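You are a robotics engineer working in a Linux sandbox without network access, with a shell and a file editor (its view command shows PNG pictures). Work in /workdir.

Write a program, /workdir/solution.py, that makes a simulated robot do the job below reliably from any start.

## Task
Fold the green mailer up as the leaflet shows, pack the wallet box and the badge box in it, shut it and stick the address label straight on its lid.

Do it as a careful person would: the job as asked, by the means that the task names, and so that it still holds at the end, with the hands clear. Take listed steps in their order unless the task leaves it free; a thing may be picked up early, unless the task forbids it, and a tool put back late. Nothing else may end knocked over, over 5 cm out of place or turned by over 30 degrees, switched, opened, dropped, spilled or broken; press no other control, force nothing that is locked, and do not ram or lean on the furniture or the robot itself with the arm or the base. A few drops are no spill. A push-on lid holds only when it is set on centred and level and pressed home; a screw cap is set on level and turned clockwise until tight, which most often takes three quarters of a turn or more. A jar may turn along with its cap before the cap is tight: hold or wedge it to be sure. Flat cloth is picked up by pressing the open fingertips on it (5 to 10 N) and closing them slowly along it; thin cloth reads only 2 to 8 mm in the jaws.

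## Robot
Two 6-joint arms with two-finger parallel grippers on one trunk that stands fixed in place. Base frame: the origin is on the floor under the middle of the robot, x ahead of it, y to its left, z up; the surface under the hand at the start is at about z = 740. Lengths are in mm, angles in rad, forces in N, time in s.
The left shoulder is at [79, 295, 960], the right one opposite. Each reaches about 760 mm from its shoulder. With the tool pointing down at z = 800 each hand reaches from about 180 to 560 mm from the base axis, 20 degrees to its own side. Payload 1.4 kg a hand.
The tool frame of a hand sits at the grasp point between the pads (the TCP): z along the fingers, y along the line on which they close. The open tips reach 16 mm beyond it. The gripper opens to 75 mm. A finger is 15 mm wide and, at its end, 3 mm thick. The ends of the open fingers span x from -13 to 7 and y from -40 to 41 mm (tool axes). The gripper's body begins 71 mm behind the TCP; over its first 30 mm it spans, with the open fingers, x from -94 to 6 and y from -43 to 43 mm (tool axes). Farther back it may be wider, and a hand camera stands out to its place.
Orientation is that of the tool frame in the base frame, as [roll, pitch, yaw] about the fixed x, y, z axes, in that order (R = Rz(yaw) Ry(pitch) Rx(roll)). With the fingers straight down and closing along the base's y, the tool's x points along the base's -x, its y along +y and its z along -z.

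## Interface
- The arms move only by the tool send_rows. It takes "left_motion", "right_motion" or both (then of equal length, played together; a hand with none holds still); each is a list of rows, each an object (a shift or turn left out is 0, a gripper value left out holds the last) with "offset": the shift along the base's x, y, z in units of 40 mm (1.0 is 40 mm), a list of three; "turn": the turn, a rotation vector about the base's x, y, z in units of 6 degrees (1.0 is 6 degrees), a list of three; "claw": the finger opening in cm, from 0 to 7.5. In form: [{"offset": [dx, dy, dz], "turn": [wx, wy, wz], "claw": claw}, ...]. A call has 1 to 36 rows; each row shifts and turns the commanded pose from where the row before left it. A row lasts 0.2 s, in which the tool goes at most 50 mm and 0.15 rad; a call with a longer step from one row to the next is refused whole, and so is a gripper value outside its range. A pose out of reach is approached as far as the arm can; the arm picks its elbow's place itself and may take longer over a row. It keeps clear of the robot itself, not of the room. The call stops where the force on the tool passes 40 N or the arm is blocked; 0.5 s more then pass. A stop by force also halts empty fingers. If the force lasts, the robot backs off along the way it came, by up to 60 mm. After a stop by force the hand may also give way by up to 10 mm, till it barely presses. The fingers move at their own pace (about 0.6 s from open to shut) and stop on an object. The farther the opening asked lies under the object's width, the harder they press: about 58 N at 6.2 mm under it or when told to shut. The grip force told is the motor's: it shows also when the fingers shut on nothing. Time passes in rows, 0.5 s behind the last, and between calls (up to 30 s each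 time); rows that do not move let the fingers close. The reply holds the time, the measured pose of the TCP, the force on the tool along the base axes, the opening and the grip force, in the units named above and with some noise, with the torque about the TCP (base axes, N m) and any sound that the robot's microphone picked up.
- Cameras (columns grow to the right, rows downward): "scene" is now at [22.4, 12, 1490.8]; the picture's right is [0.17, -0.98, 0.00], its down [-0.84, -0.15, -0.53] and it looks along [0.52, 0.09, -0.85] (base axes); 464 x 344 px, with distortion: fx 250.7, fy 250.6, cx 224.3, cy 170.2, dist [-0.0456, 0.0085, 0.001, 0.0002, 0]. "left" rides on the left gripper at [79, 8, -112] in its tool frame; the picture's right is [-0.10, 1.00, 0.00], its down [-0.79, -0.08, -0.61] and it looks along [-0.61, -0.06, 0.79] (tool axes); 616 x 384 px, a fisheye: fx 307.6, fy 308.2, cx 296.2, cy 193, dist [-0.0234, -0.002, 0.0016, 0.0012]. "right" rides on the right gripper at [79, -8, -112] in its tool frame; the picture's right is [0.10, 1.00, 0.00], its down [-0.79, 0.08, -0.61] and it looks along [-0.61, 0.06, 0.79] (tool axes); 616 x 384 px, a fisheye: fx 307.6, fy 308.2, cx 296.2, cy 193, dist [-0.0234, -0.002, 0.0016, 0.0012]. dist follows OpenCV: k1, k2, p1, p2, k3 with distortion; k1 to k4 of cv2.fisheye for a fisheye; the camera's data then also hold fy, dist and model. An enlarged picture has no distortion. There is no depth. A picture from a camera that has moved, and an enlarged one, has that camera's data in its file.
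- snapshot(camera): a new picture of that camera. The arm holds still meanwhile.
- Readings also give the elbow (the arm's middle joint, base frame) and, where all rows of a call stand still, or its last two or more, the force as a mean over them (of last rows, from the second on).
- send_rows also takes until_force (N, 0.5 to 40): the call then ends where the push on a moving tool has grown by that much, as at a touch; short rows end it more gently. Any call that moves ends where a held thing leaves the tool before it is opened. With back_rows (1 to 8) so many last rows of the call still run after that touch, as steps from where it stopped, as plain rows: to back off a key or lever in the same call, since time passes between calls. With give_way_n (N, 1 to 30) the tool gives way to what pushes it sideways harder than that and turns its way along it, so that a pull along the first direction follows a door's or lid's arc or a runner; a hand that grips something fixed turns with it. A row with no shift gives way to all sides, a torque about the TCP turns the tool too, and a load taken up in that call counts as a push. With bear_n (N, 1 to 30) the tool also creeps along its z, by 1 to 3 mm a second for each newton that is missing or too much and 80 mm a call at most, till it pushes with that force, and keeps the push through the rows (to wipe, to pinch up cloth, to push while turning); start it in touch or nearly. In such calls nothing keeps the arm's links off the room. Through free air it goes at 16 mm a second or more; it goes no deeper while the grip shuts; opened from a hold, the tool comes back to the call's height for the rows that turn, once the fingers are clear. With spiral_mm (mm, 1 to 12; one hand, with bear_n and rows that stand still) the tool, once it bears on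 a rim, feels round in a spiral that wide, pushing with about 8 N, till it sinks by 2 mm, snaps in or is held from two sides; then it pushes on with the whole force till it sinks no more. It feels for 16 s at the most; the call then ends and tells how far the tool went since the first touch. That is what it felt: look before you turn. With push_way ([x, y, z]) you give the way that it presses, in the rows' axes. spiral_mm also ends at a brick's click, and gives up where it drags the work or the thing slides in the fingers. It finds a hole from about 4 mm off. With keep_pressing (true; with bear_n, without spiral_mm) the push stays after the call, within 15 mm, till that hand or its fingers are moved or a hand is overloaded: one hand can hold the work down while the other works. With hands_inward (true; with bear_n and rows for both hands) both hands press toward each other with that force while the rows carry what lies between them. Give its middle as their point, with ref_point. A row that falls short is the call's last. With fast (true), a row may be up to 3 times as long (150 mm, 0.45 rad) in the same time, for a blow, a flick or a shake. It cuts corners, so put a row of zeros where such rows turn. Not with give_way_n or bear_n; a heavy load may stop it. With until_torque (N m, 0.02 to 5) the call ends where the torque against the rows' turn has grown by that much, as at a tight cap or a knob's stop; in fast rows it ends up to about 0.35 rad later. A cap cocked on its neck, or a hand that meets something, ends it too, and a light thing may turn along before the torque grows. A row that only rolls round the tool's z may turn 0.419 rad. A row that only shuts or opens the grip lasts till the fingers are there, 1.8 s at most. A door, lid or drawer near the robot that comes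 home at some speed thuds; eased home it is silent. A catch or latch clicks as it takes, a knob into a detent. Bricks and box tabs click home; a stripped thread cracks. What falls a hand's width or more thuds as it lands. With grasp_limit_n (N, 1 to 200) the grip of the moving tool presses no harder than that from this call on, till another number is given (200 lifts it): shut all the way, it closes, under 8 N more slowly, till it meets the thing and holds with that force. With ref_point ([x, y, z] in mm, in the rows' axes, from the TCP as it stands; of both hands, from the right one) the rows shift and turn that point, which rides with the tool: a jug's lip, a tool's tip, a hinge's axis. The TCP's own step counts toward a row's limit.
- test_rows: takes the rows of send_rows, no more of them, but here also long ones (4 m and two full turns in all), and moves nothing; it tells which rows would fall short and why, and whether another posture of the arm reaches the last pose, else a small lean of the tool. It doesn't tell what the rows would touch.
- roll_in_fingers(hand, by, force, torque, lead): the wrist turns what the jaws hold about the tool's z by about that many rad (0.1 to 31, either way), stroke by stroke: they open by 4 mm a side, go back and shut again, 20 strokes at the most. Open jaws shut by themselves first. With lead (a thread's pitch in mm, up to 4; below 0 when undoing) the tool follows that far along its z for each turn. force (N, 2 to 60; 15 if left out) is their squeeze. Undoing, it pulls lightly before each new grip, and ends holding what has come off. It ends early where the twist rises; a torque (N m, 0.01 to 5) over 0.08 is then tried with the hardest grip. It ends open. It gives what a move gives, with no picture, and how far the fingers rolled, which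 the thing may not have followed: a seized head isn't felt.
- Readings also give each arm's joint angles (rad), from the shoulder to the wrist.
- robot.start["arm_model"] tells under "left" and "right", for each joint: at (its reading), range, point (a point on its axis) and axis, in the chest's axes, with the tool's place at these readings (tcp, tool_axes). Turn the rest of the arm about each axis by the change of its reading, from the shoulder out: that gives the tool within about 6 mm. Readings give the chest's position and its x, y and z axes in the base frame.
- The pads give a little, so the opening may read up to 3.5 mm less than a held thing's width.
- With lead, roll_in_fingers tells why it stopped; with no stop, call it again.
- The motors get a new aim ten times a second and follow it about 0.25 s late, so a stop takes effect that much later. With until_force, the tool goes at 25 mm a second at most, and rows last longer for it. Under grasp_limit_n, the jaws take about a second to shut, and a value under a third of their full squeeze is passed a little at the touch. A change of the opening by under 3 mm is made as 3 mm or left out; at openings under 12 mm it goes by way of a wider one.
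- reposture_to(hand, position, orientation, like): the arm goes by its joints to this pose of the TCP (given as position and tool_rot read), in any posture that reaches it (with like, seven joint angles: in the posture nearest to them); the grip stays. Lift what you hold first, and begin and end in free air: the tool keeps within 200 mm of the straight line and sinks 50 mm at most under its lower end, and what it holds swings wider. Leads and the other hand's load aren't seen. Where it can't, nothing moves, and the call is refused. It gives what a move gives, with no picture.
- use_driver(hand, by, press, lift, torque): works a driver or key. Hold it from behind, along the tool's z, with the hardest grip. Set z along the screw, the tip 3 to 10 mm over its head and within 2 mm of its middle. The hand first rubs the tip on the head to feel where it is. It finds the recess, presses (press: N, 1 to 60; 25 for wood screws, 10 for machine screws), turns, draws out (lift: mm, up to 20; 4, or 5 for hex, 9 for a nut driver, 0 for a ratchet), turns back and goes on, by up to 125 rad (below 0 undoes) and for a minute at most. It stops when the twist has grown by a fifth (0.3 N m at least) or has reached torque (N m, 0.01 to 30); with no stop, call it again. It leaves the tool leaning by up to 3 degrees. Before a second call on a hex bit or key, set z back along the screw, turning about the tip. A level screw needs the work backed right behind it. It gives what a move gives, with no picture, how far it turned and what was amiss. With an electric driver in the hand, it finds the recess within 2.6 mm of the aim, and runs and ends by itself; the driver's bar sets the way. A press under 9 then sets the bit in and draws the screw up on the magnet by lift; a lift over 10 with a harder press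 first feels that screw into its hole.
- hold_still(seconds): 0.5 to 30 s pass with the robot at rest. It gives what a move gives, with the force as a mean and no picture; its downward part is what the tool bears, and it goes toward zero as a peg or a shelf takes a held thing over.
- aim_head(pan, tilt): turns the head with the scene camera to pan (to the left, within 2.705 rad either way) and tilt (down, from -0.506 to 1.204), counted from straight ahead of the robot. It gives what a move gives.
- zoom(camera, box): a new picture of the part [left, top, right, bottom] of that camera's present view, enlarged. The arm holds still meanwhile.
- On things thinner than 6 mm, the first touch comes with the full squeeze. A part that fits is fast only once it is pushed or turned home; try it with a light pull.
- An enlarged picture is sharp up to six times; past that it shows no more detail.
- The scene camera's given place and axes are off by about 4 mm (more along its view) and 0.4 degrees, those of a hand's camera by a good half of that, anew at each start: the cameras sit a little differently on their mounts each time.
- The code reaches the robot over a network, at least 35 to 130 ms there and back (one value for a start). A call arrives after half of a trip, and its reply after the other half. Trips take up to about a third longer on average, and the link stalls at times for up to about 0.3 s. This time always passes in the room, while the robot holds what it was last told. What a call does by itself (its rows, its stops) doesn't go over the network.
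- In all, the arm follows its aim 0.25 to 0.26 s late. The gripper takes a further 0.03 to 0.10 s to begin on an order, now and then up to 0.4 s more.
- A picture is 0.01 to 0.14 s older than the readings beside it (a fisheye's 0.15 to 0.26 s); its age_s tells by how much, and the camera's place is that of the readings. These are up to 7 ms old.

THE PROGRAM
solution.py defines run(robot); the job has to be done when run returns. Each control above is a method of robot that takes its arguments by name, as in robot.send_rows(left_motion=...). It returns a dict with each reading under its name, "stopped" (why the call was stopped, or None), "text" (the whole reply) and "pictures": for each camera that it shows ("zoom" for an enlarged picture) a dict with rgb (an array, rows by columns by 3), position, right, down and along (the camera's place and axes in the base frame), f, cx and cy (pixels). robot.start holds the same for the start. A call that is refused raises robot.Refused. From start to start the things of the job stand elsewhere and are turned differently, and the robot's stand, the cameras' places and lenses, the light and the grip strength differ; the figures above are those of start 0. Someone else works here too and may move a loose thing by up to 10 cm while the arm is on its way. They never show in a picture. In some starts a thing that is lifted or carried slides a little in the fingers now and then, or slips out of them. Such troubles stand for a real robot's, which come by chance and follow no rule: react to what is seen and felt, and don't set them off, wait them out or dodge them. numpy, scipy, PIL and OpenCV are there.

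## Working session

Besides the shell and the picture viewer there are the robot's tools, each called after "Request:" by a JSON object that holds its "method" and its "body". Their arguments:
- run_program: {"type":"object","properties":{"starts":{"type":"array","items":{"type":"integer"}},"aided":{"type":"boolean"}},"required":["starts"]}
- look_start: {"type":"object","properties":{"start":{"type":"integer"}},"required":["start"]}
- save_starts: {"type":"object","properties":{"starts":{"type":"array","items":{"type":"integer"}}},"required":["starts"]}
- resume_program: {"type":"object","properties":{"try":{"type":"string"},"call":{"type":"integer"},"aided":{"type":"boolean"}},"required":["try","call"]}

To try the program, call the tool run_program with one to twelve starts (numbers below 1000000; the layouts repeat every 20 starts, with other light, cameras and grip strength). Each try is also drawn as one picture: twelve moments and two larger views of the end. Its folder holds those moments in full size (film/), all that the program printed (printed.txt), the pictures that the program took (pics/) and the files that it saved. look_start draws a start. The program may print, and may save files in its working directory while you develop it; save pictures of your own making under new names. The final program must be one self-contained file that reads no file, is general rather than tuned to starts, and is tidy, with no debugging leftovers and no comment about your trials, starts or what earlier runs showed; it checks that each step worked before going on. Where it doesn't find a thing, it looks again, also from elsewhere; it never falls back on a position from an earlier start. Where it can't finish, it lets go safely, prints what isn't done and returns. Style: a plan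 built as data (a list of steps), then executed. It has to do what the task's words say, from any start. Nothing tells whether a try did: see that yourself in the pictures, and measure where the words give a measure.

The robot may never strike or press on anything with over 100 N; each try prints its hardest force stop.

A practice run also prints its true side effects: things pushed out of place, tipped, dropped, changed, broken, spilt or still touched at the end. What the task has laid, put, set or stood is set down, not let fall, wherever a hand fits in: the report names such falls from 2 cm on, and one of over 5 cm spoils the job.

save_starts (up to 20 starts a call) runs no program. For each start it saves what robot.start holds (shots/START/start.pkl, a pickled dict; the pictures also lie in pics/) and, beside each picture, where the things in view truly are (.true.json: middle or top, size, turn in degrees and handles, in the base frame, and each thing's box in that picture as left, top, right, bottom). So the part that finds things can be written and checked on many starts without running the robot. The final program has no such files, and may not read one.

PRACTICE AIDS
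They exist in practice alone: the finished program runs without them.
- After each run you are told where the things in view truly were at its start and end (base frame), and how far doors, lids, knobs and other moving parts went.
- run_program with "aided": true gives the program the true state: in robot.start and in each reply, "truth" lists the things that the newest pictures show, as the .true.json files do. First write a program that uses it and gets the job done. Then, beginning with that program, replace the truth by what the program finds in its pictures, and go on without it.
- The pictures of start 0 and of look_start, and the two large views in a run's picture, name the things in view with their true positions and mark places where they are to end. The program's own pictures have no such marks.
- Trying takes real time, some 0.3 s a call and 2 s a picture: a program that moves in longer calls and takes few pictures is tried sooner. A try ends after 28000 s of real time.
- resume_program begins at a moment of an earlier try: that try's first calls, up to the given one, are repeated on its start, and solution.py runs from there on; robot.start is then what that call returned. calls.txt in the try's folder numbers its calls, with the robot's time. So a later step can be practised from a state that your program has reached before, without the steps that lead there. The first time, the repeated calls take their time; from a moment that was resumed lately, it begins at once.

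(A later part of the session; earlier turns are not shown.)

```bash
cd /workdir; cat dev/c_sight.py dev/c_things.py; cat tools/mock.py; cat tools/full.py; cat dev/dbg.py
```

```text
# ---------------------------------------------------------------- seeing how the mailer is folded

HINGES = list(PANELS)[1:]


def panel_faces(name):
    """The faces of a panel, anticlockwise from outside, and whether each is green: cut edges and slots aren't."""
    outline = PANELS[name][1]
    creases = [(at[:2], out[:2]) for other, (parent, _, at, out) in PANELS.items() if parent and name in (other, parent)]
    faces = [([(*p, CARD) for p in outline], 1), ([(*p, 0) for p in outline[::-1]], 1)]
    if name == "base":
        faces += [([(x + a, b, CARD + 0.1) for a, b in ((-2, -9), (2, -9), (2, 8), (-2, 8))], 0) for x in (-77, 77)]
    for a, b in zip(outline, np.roll(outline, -1, 0)):
        creased = any(abs((a - at) @ out) + abs((b - at) @ out) < 3 for at, out in creases)
        faces.append(([(*a, 0), (*b, 0), (*b, CARD), (*a, CARD)], int(creased)))
    return [(list(PANELS).index(name), corners + corners[-1:] * (8 - len(corners)), green) for corners, green in faces]


OWNERS, CORNERS, GREEN = map(np.array, zip(*[face for name in PANELS for face in panel_faces(name)]))


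def ramp(value, low, high):
    return np.clip((value - low) / (high - low), 0, 1).astype(np.float32)


class Tints:
    """For each pixel, how surely it shows green card, something yellow, dark or white, or the wooden table."""

    def __init__(self, view):
        image, self.known = cv2.GaussianBlur(view.rgb.astype(np.float32), (0, 0), 0.5), view.hidden == 0
        total = image.sum(-1) + 15
        lead = (image[..., 1] - image[..., ::2].max(-1)) / total
        full = np.median(lead[lead > 0.04]) if (lead > 0.04).any() else 0.12
        self.green = ramp(lead / max(full, 0.08), 0.1, 0.7)
        warm = (lead < 0.01) & (image[..., 0] - image[..., 2] > 0.045 * total) & (total > 200)
        ratio = (image + 5) / ((np.median(image[warm], 0) if warm.any() else np.array([180, 160, 125])) + 5)
        cool, light = np.log(ratio[..., 2] / ratio[..., 0]), ratio.mean(-1)
        self.yellow = ramp(-cool, 0.35, 0.65) * ramp(light, 0.25, 0.4)
        self.dark = ramp(light, 0.8, 0.45) * ramp(cool - np.minimum(light - 0.4, 0), 0.05, 0.2) * (1 - self.green)
        self.white = ramp(light, 0.7, 0.95) * ramp(cool, 0.12, 0.24) * (1 - self.green)
        self.wood = np.clip(1 - self.green - self.yellow - self.dark - self.white, 0, 1) * ramp(light, 0.25, 0.4)

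    def votes(self, tint):
        """For each pixel: 1 for the tint, -1 for card or table, 0 for what is hidden or may be print."""
        return (getattr(self, tint) - self.wood - self.green * (tint != "green")) * self.known


def closed(mask, size):
    return cv2.morphologyEx(mask, cv2.MORPH_CLOSE, cv2.getStructuringElement(cv2.MORPH_ELLIPSE, (size, size)))


def opened(mask, size):
    return 1 - closed(1 - mask, size)


def draw(view, mailer):
    """Where an enlarged picture would show the mailer's green."""
    frames = inv(view.pose) @ np.array([mailer.frames[name] for name in PANELS])
    corners = carry(frames[OWNERS], CORNERS)
    normals = np.cross(corners[:, 1] - corners[:, 0], corners[:, 2] - corners[:, 1])
    offsets = (normals * corners[:, 0]).sum(1)
    at = corners[..., :2] / corners[..., 2:] * view.focal + view.centre
    size = view.rgb.shape[1::-1]
    low, high = np.clip(at.min(1), 0, size).astype(int), np.clip(at.max(1) + 2, 0, size).astype(int)
    u, v = [((np.arange(n) - c) / f).astype(np.float32) for n, c, f in zip(size, view.centre, view.focal)]
    nearness, green = np.zeros((2, *size[::-1]), np.float32)
    for i in np.flatnonzero((offsets < 0) & (high > low).all(1)):
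        (left, top), (right, bottom) = low[i], high[i]
        inside = np.zeros((bottom - top, right - left), np.uint8)
        cv2.fillConvexPoly(inside, np.round((at[i] - low[i]) * 16).astype(np.int32), 1, shift=4)
        a, b, c = (normals[i] / offsets[i]).tolist()
        near = np.minimum(a * u[left:right] + (b * v[top:bottom, None] + c), 1 / corners[i, :, 2].min(), dtype=np.float32)
        shown = (inside > 0) & (near > nearness[top:bottom, left:right])
        np.copyto(nearness[top:bottom, left:right], near, where=shown)
        np.copyto(green[top:bottom, left:right], GREEN[i], where=shown)
    return green


class Fit:
    """Matches the mailer's model to an enlarged picture. A state is x, y, yaw and the angle of each crease.

    Where the picture is marked, the leaflet is behind the mailer: white isn't card there, and green may be print."""

    STEPS = np.r_[0.6, 0.6, 0.25, [0.5 if name in ("back wall", "lid") else 1.0 for name in HINGES]]
    LEAST = np.array([-4 if "wall" in name else -24 for name in HINGES])

    def __init__(self, view, expected, unsure, latched):
        tints = Tints(view)
        others = closed(opened(np.clip(2 * (tints.yellow + tints.dark + tints.white * tints.known), 0, 1), 5), 15)
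        self.view, self.seen, self.bare = view, tints.green, 1 - cv2.dilate(others, np.ones((3, 3)))
        self.floor = -tints.known.astype(np.float32)
        self.expected = np.r_[expected.place[:2, 3], yaw_of(expected.place), [expected.angles[name] for name in HINGES]]
        self.spread = np.r_[200, 200, 60, [50 if name in unsure else 4 for name in HINGES]]
        self.loose = [3 + i for i, name in enumerate(HINGES) if name not in latched]
        # The outside of the lid is printed, so only its outline counts once it shows.
        self.grain = 15 if expected.angles["lid"] > 45 else 1
        self.seen = closed(self.seen, self.grain)

    def drawn(self, state):
        green = draw(self.view, self.mailer(state))
        return closed(green, self.grain) if self.grain > 1 else green

    @staticmethod
    def mailer(state):
        return Mailer(flat(*state[:3]), dict(zip(HINGES, state[3:])))

    def wrong(self, drawn, blur):
        return cv2.GaussianBlur(np.maximum(drawn - self.seen, self.floor) * self.bare, (0, 0), blur)

    def misfit(self, state, blur):
        every = max(1, int(blur))
        return self.wrong(self.drawn(state), blur)[::every, ::every].ravel() * every * 0.45

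    def cost(self, state):
        wrong = self.misfit(state, 1.0)
        return wrong @ wrong + 8 * np.log1p(((state - self.expected) / self.spread) ** 2 / 8).sum()

    def refine(self, state, free, blurs):
        state = state.copy()
        for blur in blurs:
            probes = np.diag(self.STEPS * blur)[free]
            jac = np.array([(self.misfit(state + d, blur) - self.misfit(state - d, blur)) / (2 * d.sum()) for d in probes])
            for _ in range(3):
                off = ((state - self.expected) / self.spread)[free]
                pull = 1 / (1 + off**2 / 8) / self.spread[free] ** 2
                change = np.linalg.solve(jac @ jac.T + np.diag(pull + 0.1 / probes.sum(1) ** 2),
                                         -jac @ self.misfit(state, blur) - pull * off * self.spread[free])
                state[free] += change
                state[3:] = state[3:].clip(self.LEAST, 145)
        return state

    def sweep(self, state, index):
        """The best state that differs from this one in a single crease."""
        angles = np.r_[state[index], np.arange(self.LEAST[index - 3] // 6 * 6 + 6, 125, 3.0)]
        return min((np.r_[state[:index], angle, state[index + 1:]] for angle in angles), key=self.cost)

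    def best(self, shifts):
        """How badly the best state fits, and its mailer; shifts (x, y and rad) tell where to begin."""
        place, unsure = [0, 1, 2], [i for i in self.loose if self.spread[i] > 10]
        guesses = [self.expected + np.r_[x, y, np.degrees(yaw), np.zeros(len(HINGES))] for x, y, yaw in shifts]
        state = min((self.refine(guess, place, (12, 6, 3)) for guess in guesses), key=self.cost)
        for swept in (unsure, unsure, self.loose):
            for index in swept:
                state = self.sweep(state, index)
            state = min(state, self.refine(state, place + self.loose, (3, 1.5)), key=self.cost)
        drawn = self.drawn(state)
        wrong = self.wrong(drawn, 1.5) * cv2.dilate(drawn, np.ones((13, 13)))
        return (wrong**2).sum() / ((drawn * self.bare).sum() + 1), self.mailer(state)


# ---------------------------------------------------------------- seeing the other things

GOODS = {"wallet box": (85, 52, 18), "badge box": (80, 45, 17)}
COLOURS = {"wallet box": "dark", "badge box": "yellow"}
LABEL, FEEDER = (60, 85, 0), (120, 118, 75)
ON_LID = pose((12, 0, WALL))
CELL = 4.0
XS, YS = np.arange(-100, 1100, CELL), np.arange(-850, 950, CELL)


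def laid_out(view, image, z=TABLE):
    """An image of a view's size laid out on a level plane; rows follow YS and columns XS."""
    x, y = np.meshgrid(XS, YS)
    return np.nan_to_num(sample(image.astype(np.float32), view.project(np.stack([x, y, 0 * x + z], -1))))


def hide(view, points, radii=None):
    """Note that balls, or else the hull of the points, cover part of a view."""
    at = view.project(points).clip(-5000, 5000).astype(np.int32)
    if radii is None:
        cv2.fillConvexPoly(view.hidden, cv2.convexHull(at), 1)
        return
    depths = carry(inv(view.pose), points)[:, 2]
    for place, depth, radius in zip(at.tolist(), depths, radii):
        if depth > radius:
            cv2.circle(view.hidden, place, int(view.focal[0] * radius / depth + 1), 1, -1)


def spot(layers, yaws, z=TABLE):
    """Slide and turn outlines over laid-out votes. Gives the best pose and its score, which is 1 at most."""
    half = int(max(np.linalg.norm(outline, axis=1).max() for _, outline in layers) / CELL) + 5
    best = (-1.0, None)
    for yaw in yaws:
        total = 0
        for votes, outline in layers:
            shape = np.zeros((2 * half + 1,) * 2, np.uint8)
            cv2.fillPoly(shape, [np.round(outline @ flat(0, 0, yaw)[:2, :2].T / CELL + half).astype(np.int32)], 1)
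            stamp = shape - 0.7 * (cv2.dilate(shape, np.ones((7, 7))) - shape)
            total = total + cv2.matchTemplate(votes, stamp.astype(np.float32), cv2.TM_CCORR) / (shape + stamp * (stamp < 0) * -1).sum()
        _, score, _, (col, row) = cv2.minMaxLoc(total / len(layers))
        if score > best[0]:
            best = (score, flat(XS[col + half], YS[row + half], yaw, z))
    return best[::-1]


def match(view, votes, corners, guess):
    """Slide and turn a convex thing till it covers the most votes. Gives its pose and the mean vote on it."""
    def covered(place):
        shape = np.zeros(votes.shape, np.uint8)
        at = view.project(carry(place, corners)).clip(-2000, 2000)
        cv2.fillConvexPoly(shape, cv2.convexHull(np.round(at * 16).astype(np.int32)), 255, cv2.LINE_AA, 4)
        return (votes * shape).sum(), shape.sum() + 1

    moves = np.array([(x, y, 0, 0, 0, yaw / 45) for x in (0, -1, 1) for y in (0, -1, 1) for yaw in (0, -1, 1)])
    for step in (8, 8, 4, 4, 2, 2, 1, 1, 0.5, 0.5, 0.25):
        guess = max((nudged(guess, move * step) for move in moves), key=lambda place: covered(place)[0])
    return guess, np.divide(*covered(guess))


def table_edges(view):
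    """The x of the table's near edge and the y of its left one."""
    tints = Tints(view)
    top = laid_out(view, (tints.wood + tints.green + tints.yellow - 0.5) * tints.known)
    near = XS[top[np.abs(YS - 100) < 350][:, XS < 450].sum(0)[::-1].cumsum()[::-1].argmax()]
    return near, YS[YS > 0][top[YS > 0][:, np.abs(XS - near - 200) < 180].sum(1).cumsum().argmax()]


def spot_leaflet(view, blank):
    """The pose of the white leaflet that stands behind the flat blank, 60 mm behind its foot."""
    tints, within = Tints(view), (np.abs(XS - blank[0, 3] - 470) < 220) * (np.abs(YS - 50) < 550)[:, None]
    paper = np.minimum(4 * tints.white + tints.green, 1)
    votes = laid_out(view, (paper - 3 * (1 - paper) * tints.wood) * tints.known) * within
    return spot([(votes, block("leaflet", pose(), (420, 120, 0)).outline)], range(-102, -77, 3))


def spot_label(view, within):
    tints, top = Tints(view), TABLE + FEEDER[2]
    white, dark = (laid_out(view, (2 * tint - 1) * tints.known, top) * within for tint in (tints.white, tints.dark))
    around = np.array([(-60, -19), (-32, -19), (-32, 44), (32, 44), (32, -19), (60, -19), (60, 99), (-60, 99)])
    return spot([(white, block("label", pose(), LABEL).outline), (dark, around)], range(-180, 180, 5), top)


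def spot_box(view, name, within):
    size = GOODS[name]
    votes = laid_out(view, Tints(view).votes(COLOURS[name]), TABLE + size[2] / 2) * within
    return spot([(votes, block(name, pose(), size).outline)], range(0, 180, 6))
# fuzz the whole plan against a fake robot: python3 tools/mock.py layout seed
import sys
_a=sys.argv[1:]; sys.argv=[0,'']
exec(open('/workdir/tools/dry2.py').read())
exec(open('/workdir/tools/full.py').read().split('def come_over')[0])
n,seed=int(_a[0]),int(_a[1]); P=float(_a[2]) if len(_a)>2 else 0.01; rng=np.random.default_rng(seed)
def stack():
    f=sys._getframe(); out={}
    while f: out.setdefault(f.f_code.co_name,f); f=f.f_back
    return out
class Fake:
    class Refused(Exception): pass
    start=st
    def __init__(s):
        s.pose={k:pose(st[k+'_position'],Rotation.from_euler('xyz',st[k+'_tool_rot']).as_matrix()) for k in SIDES}; s.w={k:75. for k in SIDES}
    def reply(s,text='',stopped=None):
        r={'text':text,'stopped':stopped}
        for k in SIDES: r|={k+'_position':s.pose[k][:3,3].tolist(),k+'_tool_rot':Rotation.from_matrix(s.pose[k][:3,:3]).as_euler('xyz').tolist(),k+'_width':s.w[k],k+'_joint angles':[0]*7,k+'_contact_force':[0,0,0]}
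        return r
    def send_rows(s,**k):
        json.dumps(k); S=stack(); ms={d:k[d+'_motion'] for d in SIDES if d+'_motion' in k}; N=len(next(iter(ms.values()))); assert 1<=N<=36 and all(len(m)==N for m in ms.values())
        ev=rng.choice(['','stop','short','slip'],p=[1-3*P,P,P,P]); last=int(rng.integers(1,N+1)) if ev else N; who=rng.choice(list(ms))
        for d,m in ms.items():
            for i,r in enumerate(m[:last]):
                step=np.r_[np.multiply(r['offset'],40),np.radians(np.multiply(r['turn'],6))]; assert np.linalg.norm(step[:3])<=50 and np.linalg.norm(step[3:])<=.15
                if ev=='short' and i==last-1 and d==who: lack=step/2; step=step/2
                s.pose[d]=nudged(s.pose[d],step)
                if 'claw' in r:
                    assert 0<=r['claw']<=7.5+1e-9,r; s.w[d]=r['claw']*10
                    if 'crease' in S and 'way' in S['crease'].f_locals: s.w[d]=max(s.w[d],S['crease'].f_locals['way'].reach+1) if 'travel' not in S else s.w[d]
                    if 'carry_box' in S and 'travel' not in S: s.w[d]=max(s.w[d],S['carry_box'].f_locals['width'])
        if ev=='stop': return s.reply('',f'stopped in row {last} ({who} hand): force')
        if ev=='slip': return s.reply('',f'stopped in row {last} ({who} hand): the held thing left the tool')
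        if ev=='short': return s.reply(f"{who} hand out of reach, approached as far as the arm can: row {last} (row {last}: the arm would meet the robot's body; short by {np.linalg.norm(lack[:3]):.1f} mm and {np.linalg.norm(lack[3:]):.3f} rad)")
        return s.reply('a click' if 'roll_wall' in S and S['roll_wall'].f_lineno and 'go' in S and len(S["go"].f_locals["path"] or ())>15 and rng.random()<.5 else '')
    def hold_still(s,seconds): return s.reply()
    def aim_head(s,**k): return s.reply()
    def reposture_to(s,**k): json.dumps(k); return s.reply()
l=LAY[n]; L,F=feeder(n)
def find_blank(h):
    h.things={'feeder':F,'label':block('label',L,np.add(LABEL,(10,10,4)),low=-6),'leaflet':block('leaflet',flat(max(NEAR[n]+450,l[3]+297+60),l[4],-90),(430,120,290))}
    for k,p in zip(GOODS,(l[6:8],l[8:10])): h.things[k]=block(k,flat(*p,rng.uniform(0,180)),GOODS[k])
    h.mailer=Mailer(flat(*l[3:6])); h.near=NEAR[n]; h.left=LEFT[n]; h.label=L; h.rig.scene=None
nothing=lambda *a,**k:None
calibrate=find_label=find_boxes=look_at_lid=nothing
def come_over(h,n,tool,claw): h.travel('left',tool,claw); return np.eye(4)
def aim_label(h,hover): h.rig.move({'right':[hover]}); return np.eye(4)
def close_look(h,v,solid,*a): return solid.frame
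def look_for_box(h,name):
    if stack()['attempt'].f_locals.get('through',True): h.floor+=18; del h.things[name]
def look(h,before=None,unsure=()):
    a=dict(h.mailer.angles)
    if before is not None:
        S=stack()['attempt'].f_locals
        if S.get('through',True) and 'close' not in S['step'].what: a|=AFTER.get(S['step'].what,{})
    h.mailer=Mailer(h.mailer.place,{k:np.float64(v) for k,v in a.items()})
VERB[0]=False
_log=log
def log(*a):
    if str(a[0]).startswith(('==','PRINT','  DRAG','Trace')): builtins.print(*a,flush=True)
def print(*a): builtins.print(*a)
def keep(*a): pass
def save(*a,**k): pass
go(Fake())
NEAR=[248,200,188,188,188,200,200,200,256,184,244,196,292,192,288,196,248,200,192,188]
LEFT=[610,614,442,606,554,542,498,574,658,538,554,506,490,550,594,486,498,566,550,502]
def come_over(*a): return np.eye(4)
def full(n,upto=99):
    l=LAY[n]; L,F=feeder(n); rng=np.random.default_rng(n)
    th={'feeder':F,'label':block('label',L,np.add(LABEL,(10,10,4)),low=-6),'leaflet':block('leaflet',flat(max(NEAR[n]+450,l[3]+297+60),l[4],-90),(430,120,290))}
    for k,p in zip(GOODS,(l[6:8],l[8:10])): th[k]=block(k,flat(*p,rng.uniform(0,180)),GOODS[k])
    h=H(*l[3:6],{},th); h.near=NEAR[n]; h.left=LEFT[n]; h.label=L; out=[]; t=time.time()
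    def go(f,*a):
        r=Rehearsal(h,h.mailer.place); s=r.room_for(f,*a); return r,s
    for i,(w,s) in enumerate(STEPS.items()):
        if i==0 or i>upto: continue
        for rep in range(2 if 'stand' in w else 1):
            if 'slide' in w and s.done(h,0): continue
            if rep and s.done(h,0): continue
            for _ in range(4*bool(s.place)):
                r,_=go(make_room,s.place,*s.act); p=r.mailer.place
                if np.linalg.norm(gap(p,h.mailer.place))<0.01: break
                cl=clearance(h,np.array([[*t[:2,3],yaw_of(t)] for t in between(h.mailer.place,p,6)])).min()
                out.append(f'>({p[0,3]:.0f},{p[1,3]:.0f},{yaw_of(p):.0f}|{r.room:.1f}'+f'|c{cl:.0f}'*bool(cl<5)+')'); h.mailer=r.mailer
            r,sc=go(*s.act); out+=[short(w)[:1].lower()+short(w)[2:]+f'{int(10*sc)}'+'!!'*bool(sc<0.3)]*bool(sc<0.6 or (out and out[-1][0]=='>'))
            if 'slide' in w: h.things=r.things
            if 'pack' in w: h.floor+=18; h.things.pop(s.act[1])
            if 'press the lid' in w: h.floor=WALL
            if 'lay the' in w: h.label=h.mailer.place@ON_LID
            a=dict(AFTER.get(w,{}))
            if 'stand' in w: a[s.act[1]]=r.mailer.angles[s.act[1]]*0.97
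            h.mailer=h.mailer.folded(a)
            if 'close the' in w: h.latched|=set(a)
    print(n,' '.join(out),f'{time.time()-t:.0f}s',flush=True)


# ---------------------------------------------------------------- development only
import sys, pickle, time, traceback
np.set_printoptions(precision=1, suppress=True, linewidth=200)
LOG = open('log.txt', 'w', buffering=1)
def log(*a):
    LOG.write(' '.join(map(str, a)) + '\n')
class Spy:
    def __init__(s, robot, calls=0):
        s._r = robot; s.start = robot.start; s.Refused = robot.Refused; s.calls = calls; s.truth = {}; s.last = {}
        s.eat(robot.start)
    def eat(s, r):
        for t in r.get('truth') or []: s.truth[t['name'].replace('green mailer ', '')] = dict(t, call=s.calls)
        s.last = r
    def __getattr__(s, name):
        f = getattr(s._r, name)
        def g(**kw):
            r = f(**kw); s.calls += 1; s.eat(r)
            extra = [l for l in r['text'].split('\n') if any(w in l for w in ('sound', 'heard', 'click', 'reach', 'stopped', 'thud', 'left the'))]
            if extra: log('   !', s.calls, extra)
            return r
        return g
    def angles(s):
        short = lambda n: ''.join(w[0] for w in n.split()).upper() if n != 'left outer wall' or True else n
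        out = ' '.join(f"{short(n)}={t['now']:.1f}" for n, t in sorted(s.truth.items()) if 'now' in t and t['call'] == s.calls and abs(t['now']) > 0.3)
        m = s.truth.get('green mailer')
        return out + (f" M={m['centre']} {m['yaw']} t{m['tilt']}" if m else '')
def state(rig, side, tag='', frame=None):
    a = rig.arms[side]; F = np.eye(4) if frame is None else inv(frame); R = F[:3, :3]
    log(f'[{rig.robot.calls}]', tag, side[0], 'tip', carry(F, a.tip()), 'miss', R @ a.miss(), 'push', R @ a.push(), f'w{a.width:.0f}', rig.robot.angles())
import types
_m = types.ModuleType('sol'); sys.modules['sol'] = _m
def _register():
    for k, v in list(globals().items()):
        if isinstance(v, type) and v.__module__ in (__name__, 'sol', 'builtins') and k not in ('Spy',) and not k.startswith('_'):
            try: v.__module__ = 'sol'; setattr(_m, k, v)
            except TypeError: pass
def save(name, **things):
    _register()
    rig = things['rig']; robot = rig.robot; rig.robot = None
    pickle.dump(dict(things, calls=robot.calls), open(name + '.pkl', 'wb')); rig.robot = robot
def restore(robot, path):
    _register()
    d = pickle.load(open('/workdir/runs/' + path + '.pkl', 'rb'))
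    d['rig'].robot = Spy(robot, d['calls'])
    return d
def keep(view, name):
    cv2.imwrite(name + '.png', view.rgb[:, :, ::-1])
    pickle.dump({k: v for k, v in view.__dict__.items()}, open(name + '.view', 'wb'))
```

```bash
cd /workdir; cat dev/x_dev.py; cat dev/d_hands.py
```

```text
FINE=[False]
_move=Rig.move
def _logged(rig,paths,step=30.0,slips=0,**o):
    o['slips']=slips
    fr=sys._getframe(1); tag=fr.f_code.co_name
    n=len(next(iter(paths.values())))
    groups=[{s:p[i:i+1] for s,p in paths.items()} for i in range(n)] if FINE[0] and tag not in('travel','press','let_go') else [paths]
    for g in groups:
        try: _move(rig,g,step,**o)
        finally:
            for s in g:
                if tag not in('travel','let_go','press') or np.linalg.norm(rig.arms[s].miss())>9: brief(rig,s,tag)
Rig.move=_logged
_last=['']
def brief(rig,side,tag):
    a=rig.arms[side]; F=inv(HANDS[0].mailer.place) if HANDS else np.eye(4); R=F[:3,:3]; I=lambda v:','.join(str(int(round(x))) for x in v)
    now=set(re.sub(r'\.\d','',rig.robot.angles()).replace(', ',',').replace('] ',']').split()); d=' '.join(sorted(now-set(_last[0]))); _last[0]=now
    log(rig.robot.calls,tag[:5],side[0],I(carry(F,a.tip())),'m'+I(R@a.miss()),'f'+I(R@a.push()),f'w{a.width:.0f}',d)
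import re
HANDS=[]
_need=Hands.need
def need(h,score,what):
    if type(h) is Hands: log('  need',what,round(float(score),2))
    _need(h,score,what)
Hands.need=need
TN={n:n for n in PANELS}|{'flap':'tuck flap','left wing':'left lid wing','right wing':'right lid wing'}
short=lambda n:''.join(w[0] for w in n.split()).upper()
PICS=[]
_best=Fit.best
def best(f,shifts):
    r=_best(f,shifts); PICS.append((f.view,r[0],r[1])); return r
Fit.best=best
def seen(h,tag,c0,m=None):
    R=h.rig.robot; t=R.truth
    tr={n:t[TN[n]]['now'] for n in PANELS if 'now' in t.get(TN[n],{}) and t[TN[n]]['call']>c0}
    m=t.get('green mailer',{})
    old=getattr(h,'_ang',{}); h._ang=dict(h.mailer.angles)
    log(tag,' '.join(f"{short(n)}={a:.0f}"+(f"({tr[n]:.0f})" if n in tr and abs(tr[n]-a)>3 else '' if n in tr else '?') for n,a in h.mailer.angles.items() if abs(a-old.get(n,0))>3 or abs(tr.get(n,a)-a)>10),h.mailer.place[:2,3].round(),round(yaw_of(h.mailer.place)),m.get('centre'),m.get('yaw'),'fit',','.join(f'{p[1]*1000:.0f}' for p in PICS))
    if PICS:
        v=PICS[-1][0]; v.mailer=(h.mailer.place,h.mailer.angles); keep(v,f'{R.calls:03d}{tag}')
    PICS.clear()
def wrap_look(f,tag):
    def g(h,*a):
        c0=h.rig.robot.calls
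        try: f(h,*a)
        finally: seen(h,tag,c0)
    return g
look=wrap_look(look,'SEEN'); look_at_lid=wrap_look(look_at_lid,'LID')
def off(h,name,place,per=180):
    t=h.rig.robot.truth.get(name)
    log('AT',name,place[:2,3].round(),round(yaw_of(place)),t and (place[:2,3]-t['centre'][:2]).round(),t and round(wrap(yaw_of(place)-t['yaw'],per),1),t and t['tilt'])
_fb=find_box
def find_box(h,n): _fb(h,n); off(h,n,h.things[n].frame)
_fl=find_label
def find_label(h): _fl(h); off(h,'address label',h.label,360)
_co=come_over
def come_over(h,n,tool,claw):
    if type(h) is not Hands: return _co(h,n,tool,claw)
    c=h.rig.robot.calls; _l=h.rig.look
    def lk(cam): v=_l(cam); keep(v,f'{c:03d}over'); return v
    h.rig.look=lk
    try: d=_co(h,n,tool,claw)
    finally: del h.rig.look
    log('  over',gap(h.things[n].frame,d@h.things[n].frame)*[1,1,1,57,57,57]); return d
_drag=drag
def drag(h,goal):
    if type(h) is Hands: log('  DRAG to',goal[:2,3].round(),round(yaw_of(goal)))
    _drag(h,goal)
_attempt=attempt
STOP=[None]; PLAN=[]
def attempt(h,step):
    R=h.rig.robot
    if STOP[0] and STOP[0] in step.what: raise Trouble('STOP')
    if h.mailer is not None: HANDS[:]=[h]; h.left_groups=len(PLAN); save(f'{R.calls:03d}',rig=h.rig,hands=h)
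    log('==',R.calls,step.what,f"t{R.last.get('clock',0):.0f} cpu{time.process_time():.0f}")
    ok=_attempt(h,step)
    if step.what.startswith('find'): log('edges',h.near,h.left,'leaflet',h.things['leaflet'].frame[:2,3],round(yaw_of(h.things['leaflet'].frame))); keep(h.rig.scene,'scene')
    if 'pack' in step.what or 'label' in step.what:
        n='address label' if 'label' in step.what else step.act[1]; t=R.truth.get(n); M=R.truth.get('green mailer')
        if t and M: log('  IN',n,carry(inv(flat(*M['centre'][:2],M['yaw'])),t['centre']),wrap(t['yaw']-M['yaw'],180),t['tilt'],t['foot_top_z'])
    return ok
def print(*a): log('PRINT',*a); sys.stdout.write(' '.join(map(str,a))[:150]+'\n')
def go(robot,path=None,stop=None,fine=False):
    STOP[0]=stop; FINE[0]=fine; PLAN[:]=make_plan()
    h=resume(robot,path) if path else Hands(Rig(Spy(robot)))
    if path: del PLAN[:-h.left_groups]
    try: execute(h,PLAN); print('DONE')
    except (Trouble,robot.Refused) as t: h.clear(); print('STOPPED',t)
    except Exception as e: log(traceback.format_exc()); print('CRASH',repr(e))
    h.left_groups=len(PLAN); save(f'{h.rig.robot.calls:03d}x',rig=h.rig,hands=h)
    if PLAN: away(h)
def store(h,name): save(name,rig=h.rig,hands=h)
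def resume(robot,path):
    d=restore(robot,path); rig=d['rig']
    for s,a in rig.arms.items():
        if not hasattr(a,'wanted'):
            j=a.chain(np.zeros(6))[1]; a.shoulder=np.r_[j[0,:2],j[1,2]]; a.wanted=np.zeros(3); a.claw=a.width
    for s,a in rig.arms.items(): a.shunned=getattr(a,'shunned',[]); a.adrift=getattr(a,'adrift',False); a.posture=list(robot.start[s+'_joint angles'])
    if not hasattr(rig,'head_error'):
        P=inv(rig.scene_error)@rig.scene.pose; rig.scene.told=P; rig.scene.camera='scene'; rig.head_error=inv(P)@rig.scene.pose; rig.pan=0
    h=d.get('hands') or Hands(rig,Mailer(d['blank'])); HANDS[:]=[h]
    h.latched=getattr(h,'latched',set(n for s in SIDES if h.mailer.angles[s+' outer wall']>80 for n in (*closed_side(s),'front wall','back wall'))); h.mailer=h.mailer.folded(dict.fromkeys(h.latched,89)); h.room=AMPLE; h.pinch=getattr(h,'pinch',None); h.floor=getattr(h,'floor',CARD); h.near=getattr(h,'near',290); h.left=getattr(h,'left',594)
    h.things={n:Solid(s.name,s.frame,s.outline,s.low,s.high) for n,s in h.things.items()}; h.mailer=Mailer(h.mailer.place,h.mailer.angles)
    return h
def true_things(h):
    t=h.rig.robot.truth
    for n in ('wallet box','badge box','label feeder'):
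        if n in t: x=t[n]; h.things[n]=block(n,flat(*x['centre'][:2],x['yaw']),x['size'])
def shot(h,name,side=None,pts=None):
    m=h.mailer; pts=carry(m.place,[(-110,-70,0),(-110,70,90),(110,70,0),(110,-70,90)] if pts is None else pts)
    keep(h.rig.zoom(h.rig.scene,pts),name+'_s'); log('  shot',name,h.rig.robot.angles())
    if side: keep(h.rig.look(side),name+'_h')
def variant():
    import fcntl
    with open('/workdir/dev/variant.txt','r+') as f:
        fcntl.flock(f,fcntl.LOCK_EX); w=f.read().split(); f.seek(0); f.truncate(); f.write(' '.join(w[1:] or w))
    log('VARIANT',w[0]); return w[0]
def away(h):
    h.rig.robot.aim_head(pan=2.5,tilt=-0.4)


# ---------------------------------------------------------------- the hands at work

ROTATIONS = all_rotations()
OTHER = {"left": "right", "right": "left"}
ENOUGH = 0.05


class Stage(NamedTuple):
    """A moment of a push: where the fingertips are, the way they push, and the mailer's shape then."""
    tip: np.ndarray
    way: np.ndarray
    mailer: Mailer
    touched: tuple = ()
    fit: object = None


class Hands:
    """Finds poses and ways for the hands that keep clear of what is on the table."""

    def __init__(self, rig, mailer=None):
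        self.rig, self.arms, self.mailer, self.things = rig, rig.arms, mailer, {}
        self.floor, self.room, self.latched = CARD, AMPLE, set()
        self.near = self.left = self.label = self.pinch = None

    def need(self, room, what):
        self.room = min(self.room, room)
        if room < ENOUGH:
            raise Trouble(f"there is no room to {what}")

    def solids(self, mailer=None):
        mailer, things = mailer or self.mailer, list(self.things.values())
        if mailer is None:
            return things
        return mailer.solids() + [block("base", mailer.place @ pose((0, 12, 0)), (85, 52, self.floor))] * (self.floor > CARD) + things

    def filled(self, side):
        arm = self.arms[side]
        return filling(arm, arm.aim, arm.width)

    def home(self, side):
        return hand((265, 455 * self.arms[side].sign, 960))

    def travel(self, side, goal, claw=0.0):
        """Through free air to a pose, by way of poses above the start and the goal if need be."""
        arm = self.arms[side]
        stops = [arm.aim, goal, self.home(side)]
        for end in (arm.aim, goal):
            stops += [raised(end, h) for h in (40, 90, 160)] + [end @ pose((0, 0, -d)) for d in (40, 90)]
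            stops += [pose(d) @ end for d in ((0, 80 * arm.sign, 30), (-60, 0, 50), (0, 130 * arm.sign, 120))]
        stops += [hand((x, y * arm.sign, z), (lean, -lean * arm.sign, -1), (-1, arm.sign, 0))
                  for x, y, z, lean in ((300, 220, 920, 0.2), (330, 120, 1000, 0.6), (430, 280, 920, 0.5))]
        q, room = arm.solve(np.array(stops))
        q = q[(room > 0.08) | (np.arange(len(q)) < 2)]
        solids, other = self.solids(), self.filled(OTHER[side])

        def toll(first, second, count):
            tools = arm.forward(np.linspace(q[first], q[second], count, axis=1))[0]
            scores = np.minimum(*[ease(arm, tools, width, solids, other=other) for width in (claw, arm.width)])
            if side == "right" and self.pinch:
                label = carry(tools, inv(self.pinch.grip)[:3, 3])
                scores = np.min([scores] + [(solid.distance(label) - 45) / 15 for solid in (TOP, *ROBOT, *solids)], 0)
            scores = scores.clip(-2)
            lengths = np.linalg.norm(np.diff(carry(tools, TIP), axis=1), axis=-1).sum(1)
            lengths += 60 * np.abs(q[first] - q[second]).max(1)
            narrows = (scores[:, [0, -1]].min(1) - scores.min(1)) * (scores.min(1) < 1.3)
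            return 40 + lengths * (1 + 30 * np.exp(-4 * scores).mean(1)) + 1500 * narrows

        costs, checked = np.zeros((len(q), len(q))), set()
        costs[np.triu_indices(len(q), 1)] = toll(*np.triu_indices(len(q), 1), 7)
        while True:
            before, route = dijkstra(costs, directed=False, indices=1, return_predecessors=True)[1], [0]
            while route[-1] != 1:
                route.append(before[route[-1]])
            fresh = {tuple(sorted(leg)) for leg in zip(route, route[1:])} - checked
            if not fresh:
                break
            checked |= fresh
            first, second = np.array(list(fresh)).T
            costs[first, second] = toll(first, second, 50)
        marks = []
        for a, b in zip(q[route], q[route[1:]]):
            count = int(np.abs(b - a).max() / 0.085) + 2
            marks += [Mark(tool) for tool in arm.forward(np.linspace(a, b, count)[1:])[0]]
            marks.append(marks[-1])
        marks[len(marks) // 3] = marks[len(marks) // 3]._replace(claw=claw)
        arm.load = np.zeros(6)
        self.rig.move({side: marks}, step=45)
        arm.learn_friction()

    def draw_back(self, *sides):
        for side in sides or SIDES:
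            if np.linalg.norm(gap(self.arms[side].aim, self.home(side))[:3]) > 30:
                self.travel(side, self.home(side))

    def clear(self, upset=False):
        """Let go of the mailer and take both hands out of the way. After an upset, any hand may still hold it."""
        for side in sorted(SIDES, key=lambda side: np.linalg.norm(self.arms[side].wanted)) * 3:
            arm = self.arms[side]
            try:
                if arm.tip()[2] < TABLE + 190 and (upset or np.linalg.norm(arm.wanted) > 0.5):
                    keeps = not upset or arm.width > 60 or (side == "right" and self.pinch)
                    loose = Mark(arm.tool(), None if keeps else min(arm.width + 22, 75), rows=3)
                    self.rig.move({side: [loose, arm.tool() @ pose((0, 0, -45))]}, step=12)
                self.draw_back(side)
            except Trouble:
                upset = True
        for side in SIDES:
            if self.arms[side].adrift:
                self.rig.anchor(side)

    def rate(self, side, paths, widths, shapes=None, touched=(), other=None):
        """The least ease along each of several paths (paths by moments)."""
        q, room = self.arms[side].solve(paths)
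        scores = np.minimum(np.minimum(room.min(1) / 0.2, (1.2 - np.abs(np.diff(q, axis=1)).max((1, 2))) / 0.3), AMPLE)
        for i, width in enumerate(np.broadcast_to(widths, paths.shape[1])):
            left = scores > -0.3
            scores[left] = np.minimum(scores[left], ease(
                self.arms[side], paths[left, i], width, self.solids(shapes and shapes[i]), touched, True, other))
        return scores

    def lay_out(self, side, stages, other=None):
        """Poses in which the shut fingertips go through the stages, and the least ease among them."""
        tools, scores = [], []
        for stage in stages:
            reach = np.abs(stage.way @ ROTATIONS[:, :, :2]) @ (5.5, 2.5)
            tools.append(holding(ROTATIONS, TIP, stage.tip - reach[:, None] * stage.way))
            fits = np.minimum(stage.fit(ROTATIONS), AMPLE) if stage.fit else np.full(len(ROTATIONS), AMPLE)
            fits[fits > -0.5] = np.minimum(fits[fits > -0.5], ease(
                self.arms[side], tools[-1][fits > -0.5], 0, self.solids(stage.mailer), stage.touched, True, other))
            scores.append(fits)
        chain, least = thread(np.array(scores), ROTATIONS)
        return np.array(tools)[np.arange(len(chain)), chain], least

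    def find_hold(self, side, spots, shapes, other, width=0):
        """The best pose in which to press on one of some spots of the blank, and its ease.

        With a width, the two fingertips press side by side, so that the blank can't turn about them."""
        rots = ROTATIONS[ROTATIONS[:, 2, 2] < -0.45]
        if width:
            rots = np.concatenate([self.mailer.place[:3, :3] @ turn(UP, yaw) @ turn((0, 1, 0), np.arange(-50, 51, 10))
                                   @ pointing() for yaw in (0, -20, 20, 180, 160, 200)])
        arm, options = self.arms[side], []
        for x, y in spots:
            tools = hand_on(rots, self.mailer.at("base", x, y, self.floor))
            scores = ease(arm, raised(tools, 25), width, self.solids(), tips=True, other=other)
            for solids, others in [([], other)] + [(self.solids(shape), None) for shape in shapes]:
                left = scores > -0.3
                scores[left] = np.minimum(scores[left], ease(arm, tools[left], width, solids, ("base",), True, others))
            merits = np.minimum(scores, 1.3) - 0.4 * rots[:, 2, 2] - 0.04 * len(options)
            options.append((merits.max(), Mark(tools[merits.argmax()], width), scores[merits.argmax()]))
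            if merits.max() > 1.55:
                break
        return max(options, key=lambda option: option[0])[1:]

    def press(self, side, hold, force=24.0):
        """Set the fingertips down and bear on them."""
        self.travel(side, raised(hold.tool, 25), hold.claw)
        self.bear(side, hold.tool, force)

    def bear(self, side, tool, force):
        force = min(force, strongest(self.arms[side], tool))
        self.rig.move({side: [raised(tool, 6), Mark(tool, force=-2 * UP, rows=4),
                              Mark(tool, force=-force * UP, rows=5)]}, step=8)

    def let_go(self, side, height=25):
        arm = self.arms[side]
        self.rig.move({side: [Mark(arm.tool(), rows=2), raised(arm.tool(), height)]}, step=12)


class Idle:
    """A rig that only pretends to move, and sees nothing."""

    def __init__(self, rig):
        self.arms, self.scene, self.heard = copy.deepcopy(rig.arms), rig.scene, ""

    def move(self, paths, *_, **__):
        for side, path in paths.items():
            arm = self.arms[side]
            for mark in (mark if isinstance(mark, Mark) else Mark(mark) for mark in path):
                arm.aim, arm.wanted = mark.tool, np.asarray(mark.force, float)
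                arm.width = arm.width if mark.claw is None else mark.claw

    def wait(self, *_):
        pass

    def look(self, *_):
        raise Trouble("nothing is seen in a rehearsal")

    follow, settle, zoom = move, wait, look


class Rehearsal(Hands):
    """Goes through a step with the mailer at some place, moving nothing, to learn how much room it has."""

    def __init__(self, hands, place):
        vars(self).update(vars(hands), things=dict(hands.things), latched=set(hands.latched), room=AMPLE)
        self.rig, self.mailer = Idle(hands.rig), hands.mailer.moved(place)
        self.arms = self.rig.arms

    def travel(self, side, goal, claw=0.0):
        self.rig.move({side: [Mark(goal, claw)]})

    def room_for(self, act, *args):
        try:
            act(self, *args)
        except Trouble:
            pass
        return self.room


def hand_on(rots, place):
    """Poses in which the shut fingertips rest on a level surface at a place."""
    return holding(rots, TIP, place + (np.abs(rots[..., 2, :2]) @ (5.5, 2.5))[..., None] * UP)
```

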